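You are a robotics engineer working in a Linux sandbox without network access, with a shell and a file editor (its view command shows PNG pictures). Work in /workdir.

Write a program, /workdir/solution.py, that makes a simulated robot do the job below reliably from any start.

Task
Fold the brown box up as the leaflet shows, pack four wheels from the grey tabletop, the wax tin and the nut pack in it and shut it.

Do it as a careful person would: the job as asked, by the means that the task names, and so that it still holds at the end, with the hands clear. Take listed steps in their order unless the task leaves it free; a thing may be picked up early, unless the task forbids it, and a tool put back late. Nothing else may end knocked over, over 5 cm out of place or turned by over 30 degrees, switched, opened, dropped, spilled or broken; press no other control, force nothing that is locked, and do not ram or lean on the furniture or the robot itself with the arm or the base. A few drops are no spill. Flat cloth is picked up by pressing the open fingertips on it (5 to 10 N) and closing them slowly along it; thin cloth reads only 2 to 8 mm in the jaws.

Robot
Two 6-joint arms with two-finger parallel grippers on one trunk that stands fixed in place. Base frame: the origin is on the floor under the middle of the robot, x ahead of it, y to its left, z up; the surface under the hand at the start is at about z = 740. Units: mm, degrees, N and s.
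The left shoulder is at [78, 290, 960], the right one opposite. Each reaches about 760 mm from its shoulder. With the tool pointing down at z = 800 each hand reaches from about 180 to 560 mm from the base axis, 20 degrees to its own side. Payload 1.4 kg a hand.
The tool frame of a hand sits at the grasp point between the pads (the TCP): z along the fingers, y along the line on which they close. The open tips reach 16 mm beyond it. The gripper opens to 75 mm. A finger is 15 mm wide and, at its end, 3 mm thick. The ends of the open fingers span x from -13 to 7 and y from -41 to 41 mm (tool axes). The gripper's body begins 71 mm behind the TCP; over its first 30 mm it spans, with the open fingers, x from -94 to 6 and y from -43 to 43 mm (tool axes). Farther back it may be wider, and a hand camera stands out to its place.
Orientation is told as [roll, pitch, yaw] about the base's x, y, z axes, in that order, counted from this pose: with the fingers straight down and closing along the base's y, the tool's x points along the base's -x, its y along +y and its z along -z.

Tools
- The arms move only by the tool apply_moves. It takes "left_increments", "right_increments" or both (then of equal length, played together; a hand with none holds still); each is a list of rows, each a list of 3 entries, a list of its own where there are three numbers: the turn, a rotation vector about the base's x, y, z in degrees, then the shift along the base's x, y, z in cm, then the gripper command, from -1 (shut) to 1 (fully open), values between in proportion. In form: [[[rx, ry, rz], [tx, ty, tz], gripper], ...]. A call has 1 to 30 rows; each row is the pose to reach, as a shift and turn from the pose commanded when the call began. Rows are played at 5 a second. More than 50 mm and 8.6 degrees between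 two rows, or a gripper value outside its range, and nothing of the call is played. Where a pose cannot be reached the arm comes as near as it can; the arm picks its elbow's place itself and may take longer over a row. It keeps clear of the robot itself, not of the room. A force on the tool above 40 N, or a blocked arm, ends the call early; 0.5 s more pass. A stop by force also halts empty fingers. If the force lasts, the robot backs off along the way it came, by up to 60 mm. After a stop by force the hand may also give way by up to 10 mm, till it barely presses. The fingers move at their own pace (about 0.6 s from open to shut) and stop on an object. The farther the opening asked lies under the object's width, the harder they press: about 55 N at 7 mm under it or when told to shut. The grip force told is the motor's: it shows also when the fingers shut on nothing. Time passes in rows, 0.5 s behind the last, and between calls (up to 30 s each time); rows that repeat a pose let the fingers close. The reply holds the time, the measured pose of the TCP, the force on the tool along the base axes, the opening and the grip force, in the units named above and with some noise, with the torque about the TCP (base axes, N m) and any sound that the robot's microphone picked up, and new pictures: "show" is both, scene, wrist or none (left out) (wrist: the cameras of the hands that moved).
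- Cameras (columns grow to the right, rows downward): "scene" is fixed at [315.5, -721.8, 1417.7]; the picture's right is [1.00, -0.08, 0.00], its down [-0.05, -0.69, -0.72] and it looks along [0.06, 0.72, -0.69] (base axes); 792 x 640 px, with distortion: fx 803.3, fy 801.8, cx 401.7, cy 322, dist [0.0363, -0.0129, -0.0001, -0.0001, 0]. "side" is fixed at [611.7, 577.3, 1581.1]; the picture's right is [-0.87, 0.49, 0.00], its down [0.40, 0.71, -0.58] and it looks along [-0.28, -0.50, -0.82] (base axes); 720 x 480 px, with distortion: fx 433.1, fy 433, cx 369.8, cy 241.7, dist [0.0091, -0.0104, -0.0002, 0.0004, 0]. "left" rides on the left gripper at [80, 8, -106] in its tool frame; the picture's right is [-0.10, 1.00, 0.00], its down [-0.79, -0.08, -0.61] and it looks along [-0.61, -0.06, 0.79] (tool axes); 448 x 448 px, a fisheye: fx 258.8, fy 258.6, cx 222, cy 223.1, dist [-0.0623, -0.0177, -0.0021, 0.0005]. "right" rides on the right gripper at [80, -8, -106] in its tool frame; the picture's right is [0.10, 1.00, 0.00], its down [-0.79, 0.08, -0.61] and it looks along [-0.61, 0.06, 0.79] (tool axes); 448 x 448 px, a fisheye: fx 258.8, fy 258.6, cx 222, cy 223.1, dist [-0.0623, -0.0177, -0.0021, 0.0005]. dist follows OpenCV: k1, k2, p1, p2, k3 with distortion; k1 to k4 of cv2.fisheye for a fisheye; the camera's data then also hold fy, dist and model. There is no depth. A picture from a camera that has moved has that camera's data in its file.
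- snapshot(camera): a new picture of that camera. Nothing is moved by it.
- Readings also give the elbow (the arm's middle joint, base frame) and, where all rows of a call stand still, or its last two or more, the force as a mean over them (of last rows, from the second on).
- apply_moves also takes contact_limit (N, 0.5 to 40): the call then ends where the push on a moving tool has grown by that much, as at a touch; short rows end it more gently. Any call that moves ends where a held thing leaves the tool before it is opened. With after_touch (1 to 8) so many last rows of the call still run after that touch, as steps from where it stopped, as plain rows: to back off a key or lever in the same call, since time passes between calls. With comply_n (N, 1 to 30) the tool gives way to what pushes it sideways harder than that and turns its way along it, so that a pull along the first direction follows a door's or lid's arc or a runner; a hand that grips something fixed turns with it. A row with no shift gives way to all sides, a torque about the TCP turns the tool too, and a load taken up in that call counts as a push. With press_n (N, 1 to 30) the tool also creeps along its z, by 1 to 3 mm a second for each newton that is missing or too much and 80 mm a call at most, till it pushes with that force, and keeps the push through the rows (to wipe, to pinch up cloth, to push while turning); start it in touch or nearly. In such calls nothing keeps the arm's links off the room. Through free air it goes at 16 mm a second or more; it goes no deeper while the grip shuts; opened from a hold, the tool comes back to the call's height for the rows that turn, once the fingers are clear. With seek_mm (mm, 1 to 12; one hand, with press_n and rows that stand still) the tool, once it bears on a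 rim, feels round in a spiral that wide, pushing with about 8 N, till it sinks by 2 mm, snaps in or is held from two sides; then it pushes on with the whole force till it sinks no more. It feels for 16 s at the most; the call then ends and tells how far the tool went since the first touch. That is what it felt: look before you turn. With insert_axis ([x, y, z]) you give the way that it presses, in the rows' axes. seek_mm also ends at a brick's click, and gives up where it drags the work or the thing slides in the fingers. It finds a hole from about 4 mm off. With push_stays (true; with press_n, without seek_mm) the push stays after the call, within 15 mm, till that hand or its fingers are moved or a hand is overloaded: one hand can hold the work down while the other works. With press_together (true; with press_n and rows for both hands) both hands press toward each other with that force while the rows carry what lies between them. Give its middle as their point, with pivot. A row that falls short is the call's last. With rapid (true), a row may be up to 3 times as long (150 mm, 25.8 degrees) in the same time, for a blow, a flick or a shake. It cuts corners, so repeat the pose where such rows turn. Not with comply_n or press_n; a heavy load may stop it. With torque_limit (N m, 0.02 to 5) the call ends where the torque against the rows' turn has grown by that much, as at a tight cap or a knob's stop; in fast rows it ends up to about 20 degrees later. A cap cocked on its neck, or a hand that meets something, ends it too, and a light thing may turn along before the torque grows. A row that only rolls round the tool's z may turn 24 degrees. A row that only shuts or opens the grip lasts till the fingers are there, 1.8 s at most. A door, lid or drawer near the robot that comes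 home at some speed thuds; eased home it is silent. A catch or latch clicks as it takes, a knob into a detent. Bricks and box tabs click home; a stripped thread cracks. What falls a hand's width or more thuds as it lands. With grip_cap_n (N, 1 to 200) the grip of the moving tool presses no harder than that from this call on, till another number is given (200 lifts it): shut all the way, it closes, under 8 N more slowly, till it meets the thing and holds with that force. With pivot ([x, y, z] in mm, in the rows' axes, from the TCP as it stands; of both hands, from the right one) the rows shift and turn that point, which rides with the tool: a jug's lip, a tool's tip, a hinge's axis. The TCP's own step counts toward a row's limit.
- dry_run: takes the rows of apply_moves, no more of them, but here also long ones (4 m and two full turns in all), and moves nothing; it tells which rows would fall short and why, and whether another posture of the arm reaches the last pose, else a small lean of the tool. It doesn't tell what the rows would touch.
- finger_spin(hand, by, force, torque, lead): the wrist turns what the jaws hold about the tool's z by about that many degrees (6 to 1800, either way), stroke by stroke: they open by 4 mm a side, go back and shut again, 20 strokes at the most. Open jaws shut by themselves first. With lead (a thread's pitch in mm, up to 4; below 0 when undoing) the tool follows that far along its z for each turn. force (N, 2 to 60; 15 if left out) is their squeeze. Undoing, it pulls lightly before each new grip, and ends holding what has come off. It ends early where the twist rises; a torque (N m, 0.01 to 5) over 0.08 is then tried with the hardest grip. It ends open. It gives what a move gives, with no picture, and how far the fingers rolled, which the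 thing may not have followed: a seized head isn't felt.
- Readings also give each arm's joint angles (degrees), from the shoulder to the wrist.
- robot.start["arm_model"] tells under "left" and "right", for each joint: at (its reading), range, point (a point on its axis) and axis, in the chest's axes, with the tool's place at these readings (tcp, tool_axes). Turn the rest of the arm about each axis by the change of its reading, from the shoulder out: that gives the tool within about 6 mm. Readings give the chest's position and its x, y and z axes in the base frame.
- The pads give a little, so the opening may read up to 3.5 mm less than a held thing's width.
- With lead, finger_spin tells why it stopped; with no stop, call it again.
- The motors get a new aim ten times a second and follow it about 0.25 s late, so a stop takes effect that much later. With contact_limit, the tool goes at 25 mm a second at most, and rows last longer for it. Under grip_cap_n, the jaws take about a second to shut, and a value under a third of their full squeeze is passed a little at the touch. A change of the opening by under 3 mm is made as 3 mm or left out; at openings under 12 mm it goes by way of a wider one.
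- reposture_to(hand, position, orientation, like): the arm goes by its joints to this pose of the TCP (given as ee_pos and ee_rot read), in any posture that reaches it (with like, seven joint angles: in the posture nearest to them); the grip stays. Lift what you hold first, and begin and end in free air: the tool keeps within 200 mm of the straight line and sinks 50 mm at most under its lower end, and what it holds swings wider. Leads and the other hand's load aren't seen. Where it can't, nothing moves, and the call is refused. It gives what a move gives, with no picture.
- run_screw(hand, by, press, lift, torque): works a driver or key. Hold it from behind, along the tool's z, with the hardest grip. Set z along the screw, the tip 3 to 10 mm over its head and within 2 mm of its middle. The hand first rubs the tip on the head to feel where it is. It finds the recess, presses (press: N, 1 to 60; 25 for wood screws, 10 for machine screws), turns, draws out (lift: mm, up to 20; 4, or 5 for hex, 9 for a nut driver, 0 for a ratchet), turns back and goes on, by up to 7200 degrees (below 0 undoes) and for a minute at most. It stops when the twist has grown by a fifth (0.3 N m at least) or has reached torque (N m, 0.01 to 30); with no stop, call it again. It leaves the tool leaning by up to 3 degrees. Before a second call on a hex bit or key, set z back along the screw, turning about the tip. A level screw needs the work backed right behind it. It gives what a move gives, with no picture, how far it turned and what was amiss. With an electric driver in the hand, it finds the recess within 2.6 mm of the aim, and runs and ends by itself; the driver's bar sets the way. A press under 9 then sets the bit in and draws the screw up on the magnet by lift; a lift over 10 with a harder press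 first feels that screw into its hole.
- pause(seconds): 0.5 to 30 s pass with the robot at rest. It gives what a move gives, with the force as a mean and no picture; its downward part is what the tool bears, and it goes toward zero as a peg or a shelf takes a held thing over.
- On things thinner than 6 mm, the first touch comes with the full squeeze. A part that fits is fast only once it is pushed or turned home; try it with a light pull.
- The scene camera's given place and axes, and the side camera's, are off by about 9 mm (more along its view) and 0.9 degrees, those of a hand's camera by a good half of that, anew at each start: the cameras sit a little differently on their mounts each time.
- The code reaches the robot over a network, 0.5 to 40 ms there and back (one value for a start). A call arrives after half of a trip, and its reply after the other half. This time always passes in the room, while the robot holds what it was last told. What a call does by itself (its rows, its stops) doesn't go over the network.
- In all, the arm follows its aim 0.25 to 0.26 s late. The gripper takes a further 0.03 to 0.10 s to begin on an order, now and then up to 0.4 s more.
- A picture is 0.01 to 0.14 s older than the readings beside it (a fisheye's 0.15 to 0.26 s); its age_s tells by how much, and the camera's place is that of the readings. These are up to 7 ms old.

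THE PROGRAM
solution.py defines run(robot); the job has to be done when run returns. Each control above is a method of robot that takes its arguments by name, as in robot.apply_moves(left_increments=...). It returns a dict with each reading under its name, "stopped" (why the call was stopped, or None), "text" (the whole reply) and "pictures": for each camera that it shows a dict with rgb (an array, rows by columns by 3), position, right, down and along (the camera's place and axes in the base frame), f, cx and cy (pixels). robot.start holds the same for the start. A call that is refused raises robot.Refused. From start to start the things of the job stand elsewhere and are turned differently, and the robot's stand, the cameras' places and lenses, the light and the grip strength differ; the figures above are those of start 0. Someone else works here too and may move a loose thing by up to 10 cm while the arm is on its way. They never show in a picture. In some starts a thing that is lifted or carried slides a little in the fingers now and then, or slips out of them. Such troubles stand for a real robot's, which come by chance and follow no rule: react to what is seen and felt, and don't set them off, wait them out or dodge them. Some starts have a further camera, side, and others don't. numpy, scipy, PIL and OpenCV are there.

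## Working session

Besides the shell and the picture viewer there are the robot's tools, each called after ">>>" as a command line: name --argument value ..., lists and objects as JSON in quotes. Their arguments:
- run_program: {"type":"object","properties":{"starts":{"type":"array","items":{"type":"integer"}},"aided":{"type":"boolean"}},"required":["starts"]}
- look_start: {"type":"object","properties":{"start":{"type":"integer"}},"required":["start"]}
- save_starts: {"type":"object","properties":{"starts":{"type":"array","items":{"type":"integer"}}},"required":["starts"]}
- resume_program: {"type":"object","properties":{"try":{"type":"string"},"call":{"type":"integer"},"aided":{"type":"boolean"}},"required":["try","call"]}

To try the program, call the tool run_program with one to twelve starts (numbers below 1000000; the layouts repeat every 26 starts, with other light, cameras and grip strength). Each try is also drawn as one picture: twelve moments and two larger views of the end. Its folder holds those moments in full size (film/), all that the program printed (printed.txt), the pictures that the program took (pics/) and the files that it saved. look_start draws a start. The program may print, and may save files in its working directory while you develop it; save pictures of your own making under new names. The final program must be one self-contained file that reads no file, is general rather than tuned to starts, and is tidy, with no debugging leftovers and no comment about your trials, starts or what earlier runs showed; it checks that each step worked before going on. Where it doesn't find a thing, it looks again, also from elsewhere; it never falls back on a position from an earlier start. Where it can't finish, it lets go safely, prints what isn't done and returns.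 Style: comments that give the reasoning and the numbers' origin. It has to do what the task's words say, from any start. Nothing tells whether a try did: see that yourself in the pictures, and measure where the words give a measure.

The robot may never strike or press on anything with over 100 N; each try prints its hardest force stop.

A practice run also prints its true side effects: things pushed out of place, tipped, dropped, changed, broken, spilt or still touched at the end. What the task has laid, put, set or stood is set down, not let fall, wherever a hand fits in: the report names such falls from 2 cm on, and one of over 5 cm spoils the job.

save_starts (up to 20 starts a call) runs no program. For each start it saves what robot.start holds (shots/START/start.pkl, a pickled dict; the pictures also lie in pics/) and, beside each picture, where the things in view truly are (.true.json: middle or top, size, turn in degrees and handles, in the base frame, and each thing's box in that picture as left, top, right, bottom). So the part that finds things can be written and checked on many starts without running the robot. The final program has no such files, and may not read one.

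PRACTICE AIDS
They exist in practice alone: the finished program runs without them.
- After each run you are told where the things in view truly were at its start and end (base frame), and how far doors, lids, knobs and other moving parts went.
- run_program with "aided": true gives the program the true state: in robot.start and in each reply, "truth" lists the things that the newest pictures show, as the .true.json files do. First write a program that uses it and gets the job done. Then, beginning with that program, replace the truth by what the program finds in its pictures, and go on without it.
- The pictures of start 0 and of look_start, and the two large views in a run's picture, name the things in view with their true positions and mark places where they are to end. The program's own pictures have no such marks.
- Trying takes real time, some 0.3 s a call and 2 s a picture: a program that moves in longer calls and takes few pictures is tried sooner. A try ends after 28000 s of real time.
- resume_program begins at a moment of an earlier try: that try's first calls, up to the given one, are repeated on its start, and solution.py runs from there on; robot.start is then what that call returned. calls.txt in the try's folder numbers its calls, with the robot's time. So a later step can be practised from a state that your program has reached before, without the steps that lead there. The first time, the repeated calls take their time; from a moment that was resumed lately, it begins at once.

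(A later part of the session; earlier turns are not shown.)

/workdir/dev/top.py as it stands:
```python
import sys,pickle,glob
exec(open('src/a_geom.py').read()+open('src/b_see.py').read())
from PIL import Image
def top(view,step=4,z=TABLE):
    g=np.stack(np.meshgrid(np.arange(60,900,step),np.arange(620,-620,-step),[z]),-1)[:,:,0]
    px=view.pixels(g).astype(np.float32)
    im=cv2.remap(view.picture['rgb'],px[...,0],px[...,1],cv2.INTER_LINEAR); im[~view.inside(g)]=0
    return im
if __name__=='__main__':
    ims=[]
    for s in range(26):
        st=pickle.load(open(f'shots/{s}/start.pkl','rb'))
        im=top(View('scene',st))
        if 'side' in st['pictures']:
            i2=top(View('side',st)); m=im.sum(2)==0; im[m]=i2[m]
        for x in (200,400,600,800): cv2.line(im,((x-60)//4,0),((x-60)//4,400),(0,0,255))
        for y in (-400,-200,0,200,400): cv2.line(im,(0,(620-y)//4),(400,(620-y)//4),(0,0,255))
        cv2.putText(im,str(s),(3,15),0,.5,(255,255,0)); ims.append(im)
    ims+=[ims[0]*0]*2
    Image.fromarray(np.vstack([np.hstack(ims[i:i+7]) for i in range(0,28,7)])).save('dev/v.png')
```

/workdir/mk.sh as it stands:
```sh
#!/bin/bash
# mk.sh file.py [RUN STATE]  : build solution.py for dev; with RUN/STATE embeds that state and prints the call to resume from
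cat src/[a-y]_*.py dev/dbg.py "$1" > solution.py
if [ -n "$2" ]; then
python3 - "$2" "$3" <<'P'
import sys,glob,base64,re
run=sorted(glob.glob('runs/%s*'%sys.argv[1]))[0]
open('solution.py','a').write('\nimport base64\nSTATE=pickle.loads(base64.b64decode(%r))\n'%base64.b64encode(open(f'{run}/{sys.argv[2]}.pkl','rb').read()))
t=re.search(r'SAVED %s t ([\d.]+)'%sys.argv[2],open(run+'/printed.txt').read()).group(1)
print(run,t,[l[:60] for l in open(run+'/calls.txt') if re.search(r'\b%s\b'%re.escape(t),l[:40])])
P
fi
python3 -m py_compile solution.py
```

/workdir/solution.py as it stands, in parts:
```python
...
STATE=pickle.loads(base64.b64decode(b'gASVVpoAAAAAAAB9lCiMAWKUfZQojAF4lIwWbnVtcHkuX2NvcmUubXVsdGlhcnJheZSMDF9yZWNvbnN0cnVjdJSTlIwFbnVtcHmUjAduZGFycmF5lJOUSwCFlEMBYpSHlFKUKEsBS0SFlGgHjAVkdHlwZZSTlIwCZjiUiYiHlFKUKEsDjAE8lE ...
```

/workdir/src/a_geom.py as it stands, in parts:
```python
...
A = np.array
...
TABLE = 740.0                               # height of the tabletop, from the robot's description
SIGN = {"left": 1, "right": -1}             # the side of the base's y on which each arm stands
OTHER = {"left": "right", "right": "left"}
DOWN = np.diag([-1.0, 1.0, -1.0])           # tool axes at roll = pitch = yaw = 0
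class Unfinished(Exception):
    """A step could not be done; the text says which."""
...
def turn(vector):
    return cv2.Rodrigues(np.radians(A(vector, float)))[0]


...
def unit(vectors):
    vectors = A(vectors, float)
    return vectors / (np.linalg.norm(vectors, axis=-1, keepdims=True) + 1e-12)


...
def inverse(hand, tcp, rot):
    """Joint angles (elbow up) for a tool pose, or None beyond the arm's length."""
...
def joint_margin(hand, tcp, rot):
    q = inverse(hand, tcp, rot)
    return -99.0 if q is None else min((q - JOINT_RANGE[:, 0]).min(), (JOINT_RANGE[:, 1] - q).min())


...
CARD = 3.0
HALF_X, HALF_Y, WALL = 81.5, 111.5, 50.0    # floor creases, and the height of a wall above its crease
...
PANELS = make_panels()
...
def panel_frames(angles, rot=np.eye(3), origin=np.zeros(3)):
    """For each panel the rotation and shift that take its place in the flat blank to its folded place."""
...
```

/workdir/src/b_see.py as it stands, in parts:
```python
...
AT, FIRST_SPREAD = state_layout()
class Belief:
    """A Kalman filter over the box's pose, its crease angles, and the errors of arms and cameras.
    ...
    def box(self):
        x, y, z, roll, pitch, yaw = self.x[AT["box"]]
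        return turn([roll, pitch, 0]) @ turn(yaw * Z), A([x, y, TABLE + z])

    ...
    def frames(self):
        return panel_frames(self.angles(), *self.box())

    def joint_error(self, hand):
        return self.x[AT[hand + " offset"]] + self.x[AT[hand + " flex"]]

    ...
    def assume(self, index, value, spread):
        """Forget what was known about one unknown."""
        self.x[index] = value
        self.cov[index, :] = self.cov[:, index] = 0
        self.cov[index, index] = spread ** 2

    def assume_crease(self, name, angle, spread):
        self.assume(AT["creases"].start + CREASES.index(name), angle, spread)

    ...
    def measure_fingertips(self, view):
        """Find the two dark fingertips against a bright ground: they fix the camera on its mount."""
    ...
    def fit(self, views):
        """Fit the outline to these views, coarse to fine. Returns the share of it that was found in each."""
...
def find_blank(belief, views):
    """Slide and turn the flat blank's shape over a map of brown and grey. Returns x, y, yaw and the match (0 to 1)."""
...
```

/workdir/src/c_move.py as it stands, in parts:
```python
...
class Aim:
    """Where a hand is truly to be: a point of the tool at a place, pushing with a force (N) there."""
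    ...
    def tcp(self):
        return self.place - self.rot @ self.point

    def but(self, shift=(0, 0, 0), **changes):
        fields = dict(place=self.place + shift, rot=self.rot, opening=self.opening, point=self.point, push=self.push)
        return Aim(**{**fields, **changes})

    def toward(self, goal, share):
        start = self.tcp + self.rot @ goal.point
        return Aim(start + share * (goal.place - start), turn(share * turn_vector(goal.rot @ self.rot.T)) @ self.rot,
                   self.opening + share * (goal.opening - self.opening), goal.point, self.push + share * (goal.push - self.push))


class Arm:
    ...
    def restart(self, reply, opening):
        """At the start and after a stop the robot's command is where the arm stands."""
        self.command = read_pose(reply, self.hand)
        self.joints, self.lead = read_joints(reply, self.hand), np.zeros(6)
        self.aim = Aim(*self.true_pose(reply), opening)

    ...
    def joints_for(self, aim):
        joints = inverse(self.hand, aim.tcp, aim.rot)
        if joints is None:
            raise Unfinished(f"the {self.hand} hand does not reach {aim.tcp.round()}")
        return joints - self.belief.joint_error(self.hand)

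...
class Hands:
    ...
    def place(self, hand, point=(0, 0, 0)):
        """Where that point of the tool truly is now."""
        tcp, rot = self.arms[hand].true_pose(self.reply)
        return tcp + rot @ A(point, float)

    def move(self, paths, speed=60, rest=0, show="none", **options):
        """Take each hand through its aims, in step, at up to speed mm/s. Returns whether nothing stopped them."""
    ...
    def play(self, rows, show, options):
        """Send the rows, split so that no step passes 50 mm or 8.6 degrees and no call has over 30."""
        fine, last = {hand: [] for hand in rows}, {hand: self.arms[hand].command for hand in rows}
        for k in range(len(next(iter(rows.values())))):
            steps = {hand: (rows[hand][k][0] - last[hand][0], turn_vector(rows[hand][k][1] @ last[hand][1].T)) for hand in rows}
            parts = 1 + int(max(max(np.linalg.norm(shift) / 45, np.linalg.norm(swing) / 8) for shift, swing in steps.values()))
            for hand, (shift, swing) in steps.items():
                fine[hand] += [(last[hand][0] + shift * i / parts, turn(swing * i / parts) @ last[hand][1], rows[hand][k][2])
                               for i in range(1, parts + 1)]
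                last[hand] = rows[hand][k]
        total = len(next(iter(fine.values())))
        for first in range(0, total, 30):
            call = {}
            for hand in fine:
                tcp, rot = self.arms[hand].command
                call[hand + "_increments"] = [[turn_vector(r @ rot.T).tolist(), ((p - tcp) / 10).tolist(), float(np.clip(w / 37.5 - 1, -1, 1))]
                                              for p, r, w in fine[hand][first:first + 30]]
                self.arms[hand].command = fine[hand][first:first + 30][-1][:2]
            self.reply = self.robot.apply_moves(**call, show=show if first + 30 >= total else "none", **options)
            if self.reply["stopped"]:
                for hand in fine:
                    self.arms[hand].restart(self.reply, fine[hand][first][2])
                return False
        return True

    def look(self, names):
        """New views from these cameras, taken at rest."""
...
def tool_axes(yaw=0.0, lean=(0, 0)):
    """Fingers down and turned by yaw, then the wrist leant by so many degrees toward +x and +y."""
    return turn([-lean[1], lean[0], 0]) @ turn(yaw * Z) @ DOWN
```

View /workdir/dev/v.png

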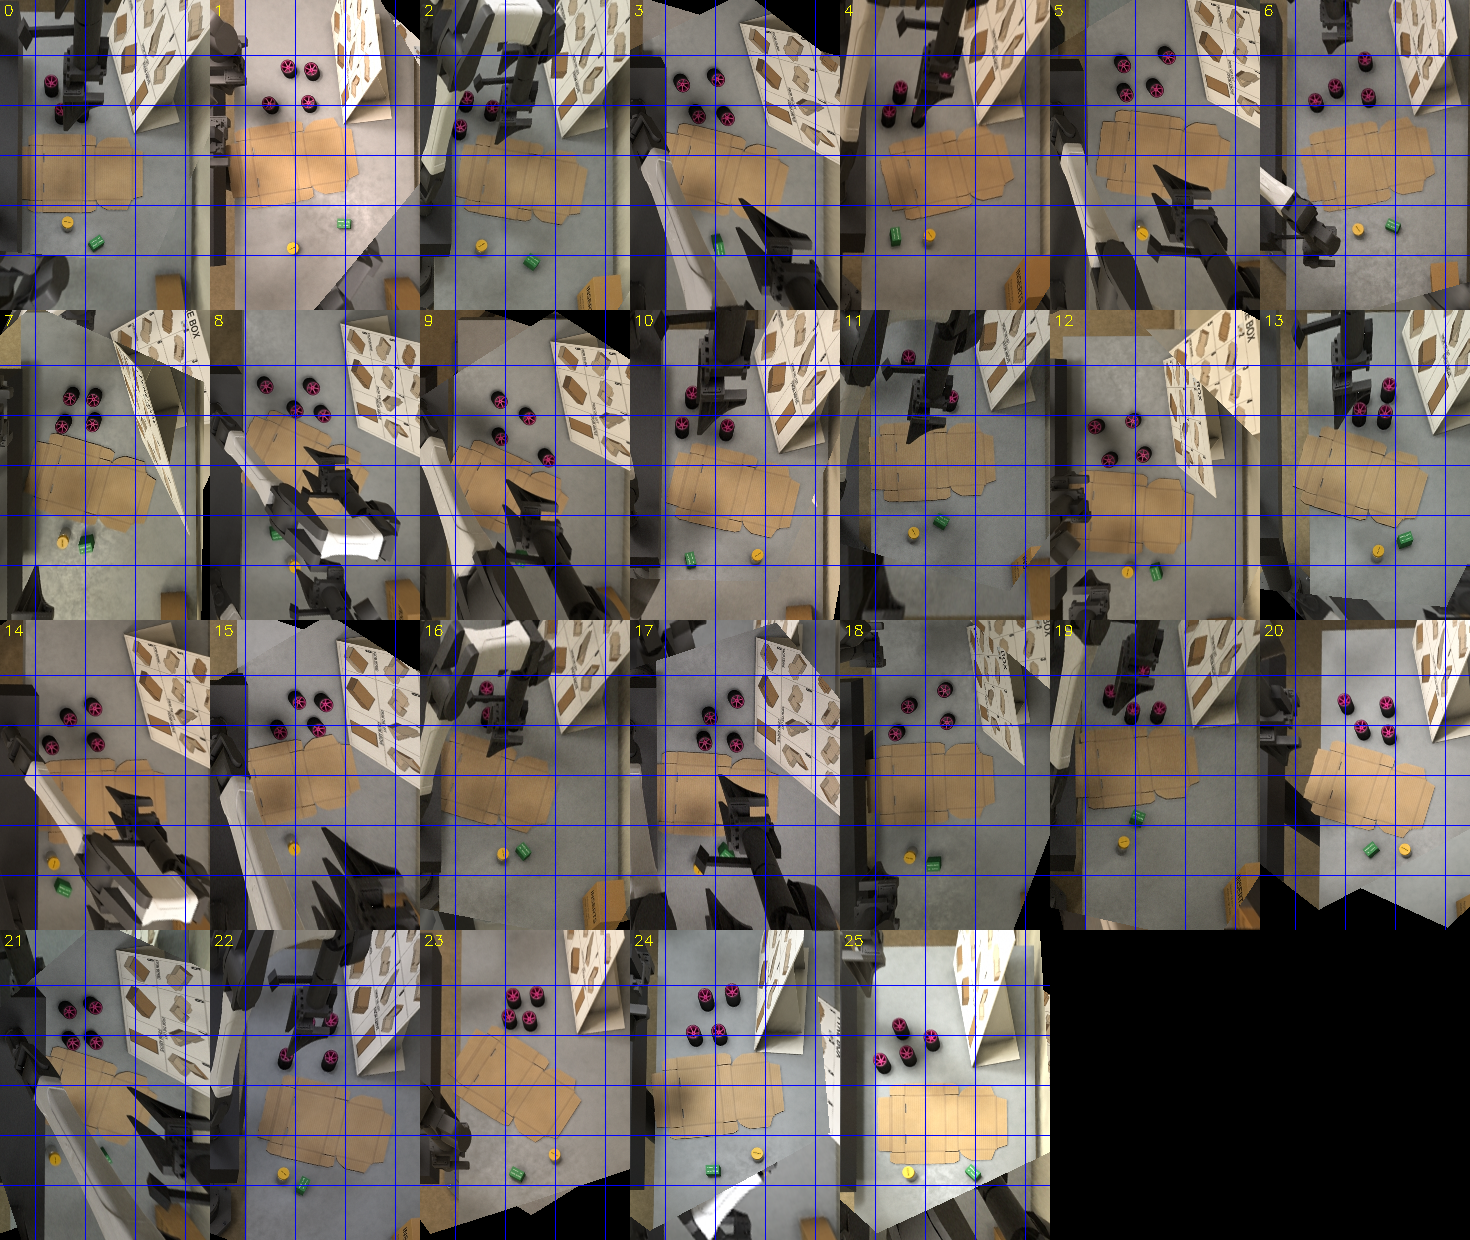

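```bash
cd /workdir
cat dev/e1.py dev/e2.py; cat runs/023_start24/printed.txt | cut -c1-170; tail -22 runs/023_start24/solution.py | cut -c1-200
```

```text
def run(robot):
    b = Bot(robot); tr = T(); tr.up(robot.start)
    rng = np.random.default_rng(1)
    c = A(tr.box['centre']); c[2] = 740
    data = []
    def keep(h):
        data.append((h, {k: v for k, v in b.last.items() if k not in ('pictures', 'text')}, b.last['pictures'][h], b.cp[h], b.cR[h]))
    for h, o, sg in (('right', 'left', -1), ('left', 'right', 1)):
        b.go(o, [300, -sg * 450, 960], R0, v=40)
        n = 0
        while n < 22:
            p = c + rng.uniform([-20, -110, 90], [150, 110, 170]) + [0, sg * 60, 0]
            R = rv([0, 0, rng.uniform(-70, 70)]) @ rv([-sg * rng.uniform(-15, 45), rng.uniform(-30, 20), 0]) @ R0
            W = p - R @ A([44, 0, 166]); cam = p + R @ A([90, 0, -110])
            if margin(h, p, R) < 8 or cam[0] < 220 or W[0] < 260: continue
            if min(margin(h, b.cp[h] + (p - b.cp[h]) * t, rv(vr(R @ b.cR[h].T) * t) @ b.cR[h]) for t in np.linspace(.1, 1, 10)) < 2: continue
            b.go(h, p, R, g=rng.choice([-1, 0, 1]), hold=3, v=40, show='wrist'); keep(h); n += 1
    pickle.dump((robot.start['truth'], data), open('cal.pkl', 'wb'))
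def run(robot):
    d=Dev(robot); d.survey(); d.save('s0')
    H=d.h; TIP=A([0,0,16.])
    Rl=tool_axes(0,(0,8))
    d.go('left',d.aim((0,30,60),Rl,0,TIP),speed=150)
    d.go('left',d.aim((0,30,10),Rl,0,TIP),tag='hover')
    d.go('left',d.aim((0,30,3),Rl,0,TIP,(0,0,-22)),tag='press',show='scene')
    R=turn([0,0,-15])@turn([22,0,0])@turn([0,-10,0])@DOWN; tp=A([6.7,-15,15.7])
    d.go('right',d.aim((0,-175,60),R,30,tp),speed=150)
    d.go('right',d.aim((0,-175,8),R,30,tp),tag='hover')
    d.go('right',d.aim((0,-172,0),R,30,tp,(0,0,-3)),tag='table',speed=30)
    d.save('s1')
    N=15
    d.go('right',d.aim((0,-161,0),R,30,tp,(0,2,-2)),d.aim((0,-161,0),R,30,tp,(0,N,-2)),tag='edge',speed=30,show='scene')
    for th in (5,12,20,30,40,50,60):
        r=A([0,-cos(th),sin(th)]); t=A([0,sin(th),cos(th)])
        d.go('right',d.aim(A([0,-111.5,1.5])+49.5*r,R,30,tp,-N*r+t*min(3,th/7)),tag='th%d'%th,speed=30,show='scene')
    d.go('right',H.aim('right').but(push=(0,0,0)),d.aim((0,-185,50),R,30,tp),tag='off',show='scene')
    H.reply=robot.pause(seconds=10); H.reply=robot.snapshot(camera='scene'); print(H.reply.keys()); print(tstr(H.reply))
[np.float64(0.9910714285714286)]
press l aim [ 0. 20.  2.] is [ 0.1 21.2  2.2] F [-0.8  0.5 13.6] w 0 box=365,-64,741,7,0 
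down r aim [ 125.5 -156.7    0. ] is [ 125.1 -158.8    1.5] F [ 1.6 -0.4  4.4] w 40 box=365,-64,741,7,0 
edge r aim [ 122.9 -151.3    0. ] is [ 120.4 -150.4    2.7] F [ 1.4 -5.1  1.8] w 40 box=365,-64,741,7,0 
th8 r aim [ 122.4 -151.3    9. ] is [ 120.4 -150.6    8.6] F [ 2.4 -4.4 -2.3] w 41 box=365,-64,741,7,0 beR=6 sR=1 
th16 r aim [ 121.1 -151.3   16.4] is [ 119.1 -150.1   16.8] F [11.5 -4.1 -2.9] w 41 box=365,-64,741,7,0 beR=15 sR=3 
th24 r aim [ 119.  -151.3   23.5] is [ 116.5 -149.4   24.6] F [ 8.  -4.5 -1.4] w 40 box=365,-64,741,7,0 beR=25 sR=4 
th32 r aim [ 116.1 -151.3   29. ] is [ 113.1 -149.    30.7] F [10.6 -3.9 -0.5] w 41 box=365,-64,741,7,0 beR=34 sR=4 
th40 r aim [ 112.5 -151.3   34. ] is [ 109.5 -148.8   35.5] F [ 9.9 -3.8 -1. ] w 40 box=365,-64,741,7,0 beR=42 sR=4 
th48 r aim [ 108.2 -151.3   38.5] is [ 105.7 -148.7   39. ] F [ 8.  -4.6 -0.5] w 40 box=365,-64,741,7,0 beR=49 sR=4 
off r aim [ 114.2 -176.3   33.5] is [ 112.5 -176.2   33.7] F [-4.   0.2  0.7] w 40 box=365,-64,741,7,0 beR=20 sR=1 
box=365,-64,741,7,0 beR=20 sR=1
SAVED s2 t 70.3
    a=s.h.aim(h); s.go(h,a.but(push=(0,0,0)),a.but([0,0,dz],push=(0,0,0)),speed=120)
def _see(s,*names,tag='see'):
    sh=s.b.fit(s.h.look(names)); s.show(tag+' '+str(np.round(sh,2)*100))
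Dev.go=_go; Dev.press=_press; Dev.lift=_lift; Dev.see=_see
def run(robot):
    d=Dev(robot,STATE); H=d.h; Q,o=d.b.box(); TIP=A([0,0,16.])
    R=turn([0,0,26.6])@turn([0,0,-12])@turn([12,0,0])@turn([0,-5,0])@DOWN; w=40; tp=A([6.7,-20,15.7]); N=5.5
    n=A([.447,-.894,0]); c=A([124.2,-154,0.]); piv=A([78.5,0,1.5])
    d.go('right',d.aim(c+10*n+[0,0,60],R,w,tp),speed=150,rest=2,show='wrist'); print(d.b.fit(H.look(['right'])))
    d.press('left',(0,20),16)
    d.go('right',d.aim(c+6*n+[0,0,6],R,w,tp),speed=60)
    d.go('right',d.aim(c+3*n,R,w,tp,(0,0,-1)),speed=25,tag='down')
    d.go('right',d.aim(c-3*n,R,w,tp,-N*n+[0,0,-1]),speed=10,tag='edge')
    for th in (8,16,24,32,40,48):
        T=turn([0,-th,0]); p=piv+T@(c-3*n+[0,0,1.5]-piv)+[0,0,min(4,th/6)]
        if not d.go('right',d.aim(p,R,w,tp,T@(-N*n+[0,0,min(2,th/12)])),tag='th%d'%th,speed=50,show='both'): return
    d.go('right',H.aim('right').but(d.V([6,-25,-5]),push=(0,0,0)),tag='off',show='both',rest=2)
    H.reply=robot.pause(seconds=10); print(tstr(robot.snapshot(camera='scene')))
    d.save('s2')

import base64
STATE=pickle.loads(base64.b64decode(b'gASVEpoAAAAAAAB9lCiMAWKUfZQojAF4lIwWbnVtcHkuX2NvcmUubXVsdGlhcnJheZSMDF9yZWNvbnN0cnVjdJSTlIwFbnVtcHmUjAduZGFycmF5lJOUSwCFlEMBYpSHlFKUKEsBS0SFlGgHjAVkdHlwZZSTlIwCZj
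```

```bash
cd /workdir && python3 - <<'E'
import re
s=open('src/c_move.py').read()
s=s.replace('''                for hand in fine:
                    self.arms[hand].restart(self.reply, fine[hand][first][2])
                return False''','''                for hand, arm in self.arms.items():
                    arm.restart(self.reply, fine[hand][first][2] if hand in fine else arm.aim.opening)
                return False''')
s=s.replace('''        joints = inverse(self.hand, aim.tcp, aim.rot)
        if joints is None:
            raise Unfinished(f"the {self.hand} hand does not reach {aim.tcp.round()}")
        return joints - self.belief.joint_error(self.hand)''','''        if joint_margin(self.hand, aim.tcp, aim.rot) < -3:
            raise Unfinished(f"the {self.hand} hand does not reach {aim.tcp.round()}")
        return inverse(self.hand, aim.tcp, aim.rot) - self.belief.joint_error(self.hand)''')
s=s.replace('''    def toward(self, goal, share):''','''    def turned(self, vector, centre):
        swing = turn(vector)
        return self.but(place=centre + swing @ (self.place - centre), rot=swing @ self.rot)

    def toward(self, goal, share):''')
open('src/c_move.py','w').write(s)
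E
cat > src/d_fold.py <<'E'


# ---------------------------------------------------------------- the job

TIP = A([0.0, 0.0, 15.7])           # the middle between the fingers' ends, in tool axes
WORK_PLACE = A([380.0, -100.0])     # both hands reach all round a box here, and stay clear of the easel
HOME = {"left": A([290.0, 220.0, 960.0]), "right": A([290.0, -380.0, 960.0])}
HOLD = 16.0                         # N on the floor panel; twice what it takes to fold a wall


def steps(first, last, size=10):
    return np.linspace(first, last, 2 + int(abs(last - first) / size))[1:]


def easy_axes(hand, place, yaw=0.0):
    """Fingers down, but leant toward the shoulder where the arm would else be stretched out."""
    inward = unit([60 - place[0], 300 * SIGN[hand] - place[1]])
    for lean in range(0, 50, 5):
        rot = tool_axes(yaw, lean * inward)
        joints = inverse(hand, place - rot @ TIP, rot)
        if joints is not None and joints[2] < 140:
            break
    return rot


class Job:
    def __init__(self, robot):
        self.belief = Belief()
        self.hands = Hands(robot, self.belief)

    # ----- small moves

    def at(self, place, rot, opening, point=TIP, push=(0, 0, 0), panel="floor", angle=None):
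        """An aim given in the flat blank's coordinates, carried along by that panel (folded to that angle)."""
        angles = self.belief.angles() if angle is None else {**self.belief.angles(), panel: angle}
        axes, shift = panel_frames(angles, *self.belief.box())[panel]
        return Aim(axes @ A(place, float) + shift, axes @ rot, opening, point, axes @ A(push, float))

    def way(self, vector):
        return self.belief.box()[0] @ A(vector, float)

    def hinge(self, name):
        axes, shift = self.belief.frames()[name]
        return axes @ PANELS[name].axis, axes @ PANELS[name].pivot + shift

    def go(self, hand, *aims, **options):
        self.both({hand: list(aims)}, **options)

    def both(self, paths, **options):
        if not self.hands.move(paths, **options):
            raise Unfinished("a hand met something: " + self.hands.reply["stopped"])

    def wait(self, seconds):
        self.hands.reply = self.hands.robot.pause(seconds=seconds)

    def home(self, hand, opening=75):
        return Aim(HOME[hand], DOWN, opening)

    def withdraw(self, hand, distance=60, opening=None):
        """Take the push off, draw back along the fingers and go home."""
        aim = self.hands.aim(hand).but(push=(0, 0, 0))
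        aim = aim if opening is None else aim.but(opening=opening)
        back = aim.but(-distance * aim.rot[:, 2])
        self.go(hand, aim, back, back.but(Z * max(0, 900 - back.place[2])), self.home(hand), speed=150)

    def press(self, hand, x, y, force=HOLD):
        """Hold the box down with shut fingers. They touch slowly, since a blow would stop the arm."""
        spot = self.at((x, y, CARD), DOWN, 0)
        spot = spot.but(rot=easy_axes(hand, spot.place))
        spot = spot.but(point=TIP + X * (6.7 if spot.rot[2, 0] < 0 else -13))
        self.go(hand, spot.but(120 * Z), spot.but(12 * Z), speed=150)
        self.go(hand, spot.but(-4 * Z), speed=20)
        self.go(hand, spot.but(-Z, push=-force * Z))

    def observe(self, *cameras, moved=(3, 1), **creases):
        pass

    # ----- the sides

    def side_pinch(self, side, angle, opening, x=-15, depth=25):
        """The fingers astride a side wall, their ends so far down from its upper edge."""
        s = SIGN[side]
        return self.at((x, s * (HALF_Y + WALL - depth), CARD / 2), turn(-s * 90 * X) @ DOWN, opening, panel=side + " side", angle=angle)

    def roll(self, hand, crease, start, end, push=-3 * Z, **options):
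        """Swing the pinched card about its crease. The slight push keeps the crease on the table."""
        axis, pivot = self.hinge(crease)
        aim = self.hands.aim(hand).but(push=push)
        self.go(hand, *[aim.turned(axis * (angle - start), pivot) for angle in steps(start, end)], **options)

    def shut_on_card(self, hand):
        """Shut the jaws and take the place where the hand has come to rest as its aim."""
        aim = self.hands.aim(hand).but(opening=0)
        self.go(hand, aim, rest=3)
        self.go(hand, aim.but(place=self.hands.place(hand, aim.point)))
        return 1.0 < self.hands.reply[hand + "_opening"] < 5

    def lift_back_ear(self):
        """No finger gets under flat card. But a finger's corner, pushed on the cut edge of the small
        back ear, lifts it by friction; the ear then stays up by some 20 degrees."""
        rot = turn(14.6 * Z) @ turn(12 * X) @ turn(-5 * Y) @ DOWN        # one corner of one finger leads
        corner, edge, out = A([6.7, -20, 15.7]), A([124.2, -154, 0]), A([0.447, -0.894, 0])

        def on_ear(gap, push, angle=0, rise=0):
            aim = self.at(edge + gap * out, DOWN, 40, corner, push, "right back ear", angle)
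            return aim.but(rise * Z, rot=self.way(rot))

        self.press("left", 0, 20)
        self.go("right", on_ear(10, 0 * Z, rise=100), on_ear(6, 0 * Z, rise=8), speed=150)
        self.go("right", on_ear(3, -Z), speed=25)
        self.go("right", on_ear(-3, -5.5 * out - Z), speed=10)
        self.go("right", *[on_ear(-3, -5.5 * out + Z * min(2, a / 12), a, 1.5 + min(4, a / 6)) for a in steps(0, 48, 8)], speed=50, rest=8)
        self.go("right", self.hands.aim("right").but(self.way([6, -25, -5]), push=0 * Z))

    def raise_right_side(self):
        """The lower finger goes under the raised ear. Shutting the jaws on it swings the side up."""
        rot, corner = turn(45 * X) @ DOWN, A([6.7, -27.5, 15.7])
        self.go("right", self.at((104, -178, 30), rot, 55, corner), self.at((104, -170, 6), rot, 55, corner), speed=100)
        self.go("right", self.at((104, -146, 5), rot, 55, corner), speed=30)
        self.go("right", self.at((104, -142, 7), rot, 40, A([6.7, -20, 15.7])), self.side_pinch("right", 45, 0, 111, 22), speed=30)
        self.shut_on_card("right")
        self.withdraw("left")
        self.roll("right", "right side", 45, 100, rest=8)
        self.roll("right", "right side", 100, 55, 0 * Z)
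        self.go("right", self.hands.aim("right").but(opening=30))
        self.go("right", self.hands.aim("right").but(-50 * self.hands.aim("right").rot[:, 2]), speed=100)

    def take_side(self, side):
        angle = self.belief.angles()[side + " side"]
        self.go(side, self.side_pinch(side, angle, 36, depth=-40), speed=150)
        self.go(side, self.side_pinch(side, angle, 36))
        return self.shut_on_card(side)

    def carry_box(self, hand, place):
        """Slide the box by the wall that the hand holds, till it lies square at that place."""
        x, y, yaw = self.belief.x[[0, 1, 5]]
        aim, middle = self.hands.aim(hand).but(push=0 * Z), A([x, y, TABLE])
        shift = np.r_[place - middle[:2], 0]
        self.go(hand, *[aim.turned(-yaw * share * Z, middle).but(share * shift) for share in (0.25, 0.5, 0.75, 1)], rest=1)
        self.belief.x[[0, 1, 5]] = [*place, 0]

    def set_side(self, side, start):
        """Card keeps about 0.6 of the angle to which it was held, so the wall is folded well over."""
        self.roll(side, side + " side", start, 145, rest=25)
        self.roll(side, side + " side", 145, 85, 0 * Z)

    def raise_left_side(self):
        """Rolling the right wall outward tips the blank, so that the left hand can take the left side."""
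        self.roll("right", "right side", 85, 55, -2 * Z, rest=1)
        rot, corner = turn(-45 * X) @ DOWN, A([0, 37.5, 15.7])
        self.go("left", self.at((-15, 215, 90), rot, 75, corner), self.at((-15, 190, 7), rot, 75, corner), speed=150)
        self.go("left", self.at((-15, 140, 6), rot, 75, corner))
        self.roll("right", "right side", 55, 80, -2 * Z)
        self.go("left", self.side_pinch("left", 45, 0), speed=30)
        self.shut_on_card("left")
        self.withdraw("right", opening=30)
E
cat > dev/dbg.py <<'E'

# ======== dev helpers
import pickle, time, sys
np.set_printoptions(precision=1, suppress=True, linewidth=200)
SHORT={'right side':'sR','left side':'sL','right front ear':'feR','left front ear':'feL','right back ear':'beR','left back ear':'beL','front wall':'F','wall top':'T','inner wall':'I','back wall':'B','lid':'L','right lid wing':'wR','left lid wing':'wL','lid flap':'fl'}
def truth(reply):
    out={}
    for t in reply.get('truth',[]):
        if t['name']=='brown box': out['box']=(*t['centre'],(t['yaw']+270)%360-180,t['tilt'])
        elif 'now' in t: out[t['name'][10:]]=t['now']
    return out
def tstr(reply):
    return ' '.join('%s=%s'%(SHORT.get(k,k), ('%.0f'%v) if k!='box' else ','.join('%.0f'%a for a in v)) for k,v in truth(reply).items() if k=='box' or abs(v)>=1.5)
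class Dev(Job):
    trace=False
    def __init__(s,robot,state=None):
        Job.__init__(s,robot); s.r=robot; s.b=s.belief; s.h=s.hands; s.n=0
        if state:
            s.b.__dict__.update(state['b']); s.__dict__.update(state.get('j',{}))
            for h in SIGN:
                a=s.h.arms[h]; a.command,a.joints,a.lead,d=state[h]; a.aim=Aim(**d)
    def state(s):
        return {'b':s.b.__dict__,'j':{k:v for k,v in s.__dict__.items() if k not in('r','b','h','belief','hands','trace')},**{h:(a.command,a.joints,a.lead,a.aim.__dict__) for h,a in s.h.arms.items()}}
    def save(s,name):
        s.wait(0.5); pickle.dump(s.state(),open(name+'.pkl','wb')); print('SAVED',name,'t',s.h.reply['time'])
    def rep(s,h,tag=''):
        Q,o=s.b.box(); a=s.h.aim(h); r=s.h.reply
        f=lambda v:','.join('%.0f'%x for x in v)
        print(tag,h[0],f((a.place-o)@Q),'d',f((s.h.place(h,a.point)-a.place)@Q),'F',f(A(r[h+'_ft_force'])@Q),'w%.0f'%r[h+'_opening'],tstr(r) if r['pictures'] else '',r['stopped'] or '', *[l for l in r['text'].split('\n') if 'sound' in l or 'hear' in l])
    def both(s,paths,**kw):
        if s.trace and kw.get('show','none')=='none' and s.trace>1: kw['show']='scene'
        ok=s.h.move(paths,**kw)
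        if s.trace or not ok:
            f=sys._getframe(1)
            while f.f_code.co_name in('go','roll','shut_on_card'): f=f.f_back
            for h in paths: s.rep(h,'%s:%d'%(f.f_code.co_name[:9],f.f_lineno))
        if not ok: raise Unfinished('stop')
    def cheat(s,tag='',pose=True):
        """state from truth; the pictures are kept for work on the vision"""
        s.wait(0.5); V=s.h.look(['scene','left','right']); t=truth(s.r.snapshot(camera='scene'))
        for h in SIGN: t={**truth(s.r.snapshot(camera=h)),**t} if 0 else t
        s.h.reply['truth']=[]; print('==',tag,' '.join('%s=%s'%(SHORT.get(k,k),np.round(v)) for k,v in t.items() if k=='box' or abs(v)>1.5))
        for k,v in t.items():
            if k!='box': s.b.assume_crease(k,v,1)
        if pose and 'box' in t:
            for i,j in((0,0),(1,1),(5,3)): s.b.assume(i,t['box'][j],1.5 if i<5 else .7)
        sh=s.b.fit(V); print('   fit',np.round(sh,2),s.b.x[[0,1,2,5]])
        pickle.dump((s.state(),{k:v for k,v in s.h.reply.items()},t),open('see_%s.pkl'%tag,'wb'))
    def survey(s):
        b,H=s.b,s.h
        H.move({h:[Aim([330,SIGN[h]*150,980],tool_axes(-SIGN[h]*20),75)] for h in SIGN},speed=150,rest=2,show='both')
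        V=H.look(['scene','left','right']); f=find_blank(b,V)
        b.assume(0,f[0],15);b.assume(1,f[1],15);b.assume(5,f[2],3)
        print([b.measure_fingertips(v) for v in V[1:]],[b.fit([v]) for v in V])
        for h,sg in SIGN.items():
            o=OTHER[h]; H.move({o:[Aim([300,-sg*330,960],DOWN,75)]},speed=150)
            for p,yaw,lean in (((60,sg*20,110),-sg*60,(0,0)),((50,sg*90,90),sg*20,(0,sg*25)),((110,sg*40,130),0,(-15,0))):
                H.move({h:[s.at(p,tool_axes(yaw,lean),75,(0,0,0))]},speed=150,rest=2,show='wrist')
                v,=H.look([h]); t=b.measure_fingertips(v); x=b.x.copy(); sh=b.fit([v]); print(h,t,np.round(sh,2),b.joint_error(h),b.x[AT[h]][:3],b.x[[0,1,2,5]])
            H.move({h:[Aim([300,sg*330,960],DOWN,75)]},speed=150)
        print('truth',tstr(s.r.start))
E
cat > dev/e5.py <<'E'
def run(robot):
    d=Dev(robot,STATE); d.trace=1
    d.withdraw('left'); d.cheat('a')
    d.lift_back_ear(); d.cheat('ear'); d.save('ear')
    d.trace=2
    d.raise_right_side(); d.cheat('right'); d.save('right')
    d.take_side('right'); a=d.b.angles()['right side']
    d.roll('right','right side',a,85)
    d.carry_box('right',A([380,-70.])); d.cheat('carried')
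    d.set_side('right',85); d.save('set')
    d.raise_left_side(); d.save('left')
    d.set_side('left',45); d.withdraw('left',opening=30); d.cheat('sides'); d.save('sides')
E
./mk.sh dev/e5.py 020 s1
```

```text
runs/020_start24 41.3 ['15 41.3 s apply_moves\n']
```

>>> resume_program --try "020_start24" --call 15 --aided true

```text
start 24: the program crashed; ended at 82 s after 36 calls; force stops 0; side effects: none; picture: runs/027_start24/film.png
truly, at the start (base frame, mm): brown box middle [340.0, -43.0, 742.0], turned -83.0 degrees; wheel middle [318.0, 181.0, 754.0], turned -80.0 degrees; brown box inside top [341.0, -42.0, 743.0], turned -83.0 degrees; wheel middle [361.0, 320.0, 754.0], turned -74.0 degrees; wheel middle [463.0, 341.0, 754.0], turned -44.0 degrees; wheel middle [414.0, 187.0, 754.0], turned -52.0 degrees; wax tin middle [570.0, -275.0, 753.0], turned -9.0 degrees; nut pack middle [399.0, -339.0, 751.0], turned -177.0 degrees; brown box front wall middle [234.0, -56.0, 741.0], turned to 0.0 degrees (shut 90.0, open 0.0); brown box wall top middle [206.0, -59.0, 741.0], turned to 0.0 degrees (shut 90.0, open 0.0); brown box inner wall middle [179.0, -62.0, 741.0], turned to 0.0 degrees (shut 90.0, open 0.0); brown box right front ear middle [250.0, -191.0, 742.0], turned to 0.0 degrees (shut 90.0, open 0.0); brown box right side middle [356.0, -178.0, 742.0], turned to -0.0 degrees (shut 90.0, open 0.0); brown box left front ear middle [216.0, 79.0, 742.0], turned to 0.0 degrees (shut 90.0, open 0.0); brown box left side middle [323.0, 93.0, 742.0], turned to -0.0 degrees (shut 90.0, open 0.0); brown box back wall middle [445.0, -29.0, 742.0], turned to -0.0 degrees (shut 90.0, open 0.0)
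truly, at the end (base frame, mm): brown box middle [338.0, -21.0, 742.0], turned -88.0 degrees; wheel middle [318.0, 181.0, 754.0], turned -80.0 degrees; brown box inside top [339.0, -21.0, 743.0], turned -88.0 degrees; wheel middle [361.0, 320.0, 754.0], turned -74.0 degrees; wheel middle [463.0, 341.0, 754.0], turned -44.0 degrees; wheel middle [414.0, 187.0, 754.0], turned -52.0 degrees; wax tin middle [570.0, -275.0, 753.0], turned -9.0 degrees; nut pack middle [399.0, -339.0, 751.0], turned -177.0 degrees; brown box right back ear middle [449.0, -153.0, 742.0], turned to 0.5 degrees (shut 90.0, open 0.0); brown box right lid wing middle [553.0, -139.0, 742.0], turned to 0.0 degrees (shut 90.0, open 0.0); brown box right side middle [343.0, -157.0, 742.0], turned to 0.0 degrees (shut 90.0, open 0.0); brown box back wall middle [444.0, -17.0, 742.0], turned to -0.0 degrees (shut 90.0, open 0.0); brown box lid middle [545.0, -13.0, 742.0], turned to 0.0 degrees (shut 90.0, open 0.0); brown box right front ear middle [236.0, -162.0, 742.0], turned to 0.0 degrees (shut 90.0, open 0.0); brown box lid flap middle [641.0, -9.0, 742.0], turned to 0.0 degrees (shut 90.0, open 0.0); brown box left side middle [332.0, 115.0, 742.0], turned to 0.1 degrees (shut 90.0, open 0.0)
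truly, parts that move: brown box front wall turns from 90 (shut) to 0 (open) degrees: 0 at the start, 0 to 0.1 on the way, -0 at the end; brown box wall top turns from 90 (shut) to 0 (open) degrees: 0 at the start, 0 to 0 on the way, 0 at the end; brown box inner wall turns from 90 (shut) to 0 (open) degrees: 0 at the start, 0 to 0 on the way, 0 at the end; brown box right front ear turns from 90 (shut) to 0 (open) degrees: 0 at the start, 0 to 0 on the way, 0 at the end; brown box right side turns from 90 (shut) to 0 (open) degrees: -0 at the start, -0 to 0.1 on the way, 0 at the end; brown box left front ear turns from 90 (shut) to 0 (open) degrees: 0 at the start, 0 to 0 on the way, -0 at the end; brown box left side turns from 90 (shut) to 0 (open) degrees: -0 at the start, -0 to 0.1 on the way, 0.1 at the end; brown box back wall turns from 90 (shut) to 0 (open) degrees: -0 at the start, -0 to 0.2 on the way, -0 at the end
5  
press:765 l 0,20,-1 d -6,68,132 F 0,0,2 w0  
press:766 l 0,20,2 d -15,88,96 F -1,1,1 w0  
lift_back:802 r 127,-159,8 d -1,-0,1 F -4,1,2 w40  
lift_back:803 r 126,-157,-0 d -1,-1,-0 F -0,-1,4 w40  
lift_back:804 r 123,-151,-0 d -15,24,1 F 7,-1,1 w40  
lift_back:805 r 109,-151,39 d -28,28,-2 F 4,-0,-2 w40  
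lift_back:806 r 115,-176,34 d -2,1,1 F -7,0,-0 w40  
== ear box=[345. -35. 742.   5.   0.]
   fit [0.9 1.  1. ] [344.5 -34.8  -0.8   4.6]
SAVED ear t 61.5
raise_rig:811 r 104,-170,6 d -1,-1,-0 F 0,-1,1 w55 box=345,-35,742,5,0 
raise_rig:812 r 104,-146,5 d -1,-3,-1 F 2,-1,-1 w55 box=338,-23,742,3,0 
raise_rig:813 r 111,-131,21 d -0,-1,1 F -4,1,2 w0 box=338,-21,742,2,0 
raise_rig:814 r 111,-131,21 d 0,-1,1 F -3,2,1 w0 box=338,-21,742,2,0 
raise_rig:814 r 111,-132,22 d -0,-0,0 F -5,1,1 w0 box=338,-21,742,2,0 
withdraw:757 l -34,258,221 d 30,-202,30 F -3,4,-2 w0 box=338,-21,742,2,0 
raise_rig:816 r 111,-106,30 d -2,1,-8 F -5,-3,1 w0 box=338,-21,742,2,0 
raise_rig:817 r 111,-128,25 d -2,-1,-1 F -5,0,2 w0 box=338,-21,742,2,0 
raise_rig:818 r 111,-128,25 d -3,-1,-2 F -4,0,1 w30 box=338,-21,742,2,0 
raise_rig:819 r 111,-157,66 d -1,-0,-1 F -0,-0,-1 w30 box=338,-21,742,2,0 
== right box=[338. -21. 742.   2.   0.]
   fit [1. 1. 1.] [337.  -21.   -0.9   1.7]
SAVED right t 82.5
Traceback (most recent call last):
  File "solution.py", line 917, in run
    d.take_side('right'); a=d.b.angles()['right side']
    ~~~~~~~~~~~^^^^^^^^^
  File "solution.py", line 823, in take_side
    self.go(side, self.side_pinch(side, angle, 36, depth=-40), speed=150)
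    ~~~~~~~^^^^^^^^^^^^^^^^^^^^^^^^^^^^^^^^^^^^^^^^^^^^^^^^^^^^^^^^^^^^^^
  File "solution.py", line 740, in go
    self.both({hand: list(aims)}, **options)
    ~~~~~~~~~^^^^^^^^^^^^^^^^^^^^^^^^^^^^^^^
  File "solution.py", line 881, in both
    ok=s.h.move(paths,**kw)
  File "solution.py", line 644, in move
    rows[hand].append((*self.arms[hand].command_for(aim), aim.opening))
                        ~~~~~~~~~~~~~~~~~~~~~~~~~~~^^^^^
  File "solution.py", line 612, in command_for
    joints = self.joints_for(aim)
  File "solution.py", line 608, in joints_for
    raise Unfinished(f"the {self.hand} hand does not reach {aim.tcp.round()}")
<run_path>.Unfinished: the right hand does not reach [ 329. -239.  741.]
```

```bash
cd /workdir && head -8 runs/027_start24/printed.txt; tail -24 runs/020_start24/solution.py | cut -c1-160 | head -22
```

```text
withdraw:757 l -40,290,220 d -2,-2,-1 F 1,1,2 w75  
== a box=[365. -64. 742.   7.   0.]
   fit [1. 1. 1.] [363.5 -63.8  -0.7   6.4]
press:764 l -0,20,15 d -7,70,128 F -1,2,-0 w15  
press:765 l 0,20,-1 d -6,68,132 F 0,0,2 w0  
press:766 l 0,20,2 d -15,88,96 F -1,1,1 w0  
lift_back:802 r 127,-159,8 d -1,-0,1 F -4,1,2 w40  
lift_back:803 r 126,-157,-0 d -1,-1,-0 F -0,-1,4 w40  
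        b.assume(0,f[0],15);b.assume(1,f[1],15);b.assume(5,f[2],3)
        print([b.measure_fingertips(v) for v in V[1:]],[b.fit([v]) for v in V])
        for h,sg in SIGN.items():
            o=OTHER[h]; H.move({o:[Aim([300,-sg*330,960],DOWN,75)]},speed=150)
            for p,yaw,lean in (((60,sg*20,110),-sg*60,(0,0)),((50,sg*90,90),sg*20,(0,sg*25)),((110,sg*40,130),0,(-15,0))):
                H.move({h:[s.aim(p,tool_axes(yaw,lean),75)]},speed=150,rest=2,show='wrist')
                v,=H.look([h]); t=b.measure_fingertips(v); x=b.x.copy(); sh=b.fit([v]); print(h,t,np.round(sh,2),b.joint_error(h),b.x[AT[h]][:3],b.x[[0,1,2,5]])
            H.move({h:[Aim([300,sg*330,960],DOWN,75)]},speed=150)
        print('truth',tstr(s.r.start))
def _show(s,tag=''):
    b=s.b; print(tag,'est',b.x[[0,1,5]],' '.join('%s=%.0f'%(SHORT[k],v) for k,v in b.angles().items() if abs(v)>.5),'| true',tstr(s.h.reply))
Dev.show=_show
def run(robot):
    d=Dev(robot,STATE); H=d.h; b=d.b; TIP=A([0,0,16.])
    a=d.aim((60,0,3),DOWN,75,TIP)
    d.go('right',a.but([0,0,50]),speed=150); d.go('right',a.but([0,0,8]),a.but(push=(0,0,-6)),tag='press',speed=40)
    Q,o=b.box(); goal=A([390,-70,TABLE])
    d.go('right',Aim(goal+[60,0,3],DOWN,75,TIP,(0,0,-6)),speed=40,tag='drag',show='scene')
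    d.go('right',H.aim('right').but(push=(0,0,0)),H.aim('right').but([0,0,100],push=(0,0,0)),show='both',rest=2)
    b.assume(0,390,20);b.assume(1,-70,20);b.assume(5,0,5)
    print(b.fit(H.look(['scene','right']))); d.show(); d.save('s1')
```

View /workdir/runs/027_start24/film.png

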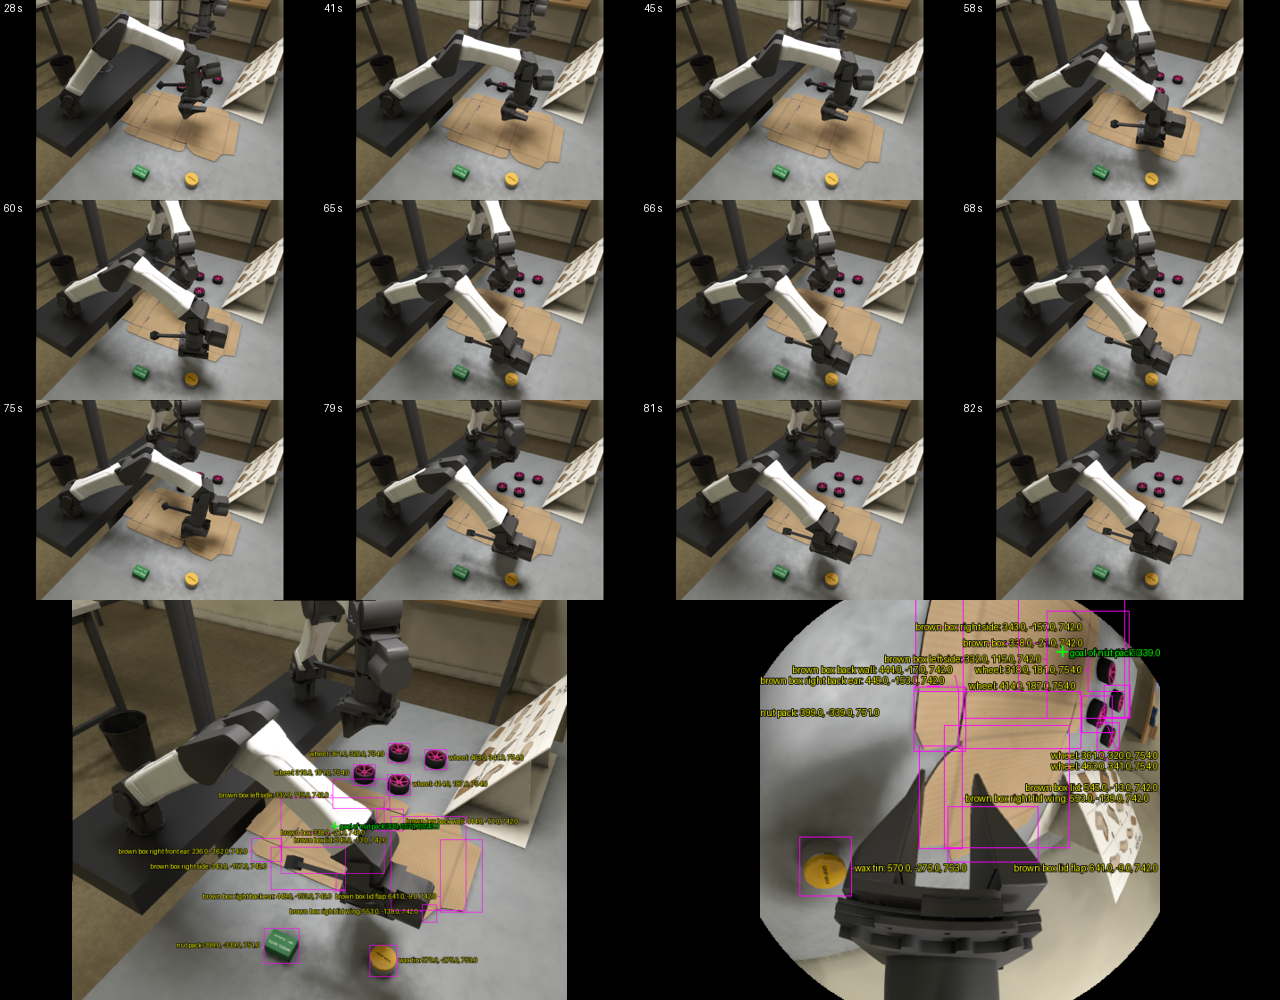

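```bash
cd /workdir && python3 - <<'E'
s=open('dev/dbg.py').read()
s=s.replace('''*[l for l in r['text'].split('\\n') if 'sound' in l or 'hear' in l])''','''*odd(r))''')
s=s.replace('class Dev(Job):','''def odd(r):
    return [l[:200] for l in r['text'].split('\\n') if l.strip() and not l.startswith(('time','left_','right_','chest','truth')) and 'png' not in l and 'icture' not in l]
class Dev(Job):''')
s=s.replace("if s.trace or not ok:","if s.trace or not ok or odd(s.h.reply):")
open('dev/dbg.py','w').write(s)
s=open('dev/e5.py').read()
s=s.replace("d.withdraw('left'); d.cheat('a')","d.withdraw('left'); d.press('left',0,20); print(d.h.reply['text']); d.withdraw('left'); print(d.h.reply['text']); return")
open('dev/e6.py','w').write(s)
E
sed -i "s/d.withdraw('left'); d.cheat('a')/d.withdraw('left'); d.withdraw('right'); d.cheat('a')/" dev/e5.py; ./mk.sh dev/e6.py 020 s1
```

```text
runs/020_start24 41.3 ['15 41.3 s apply_moves\n']
```

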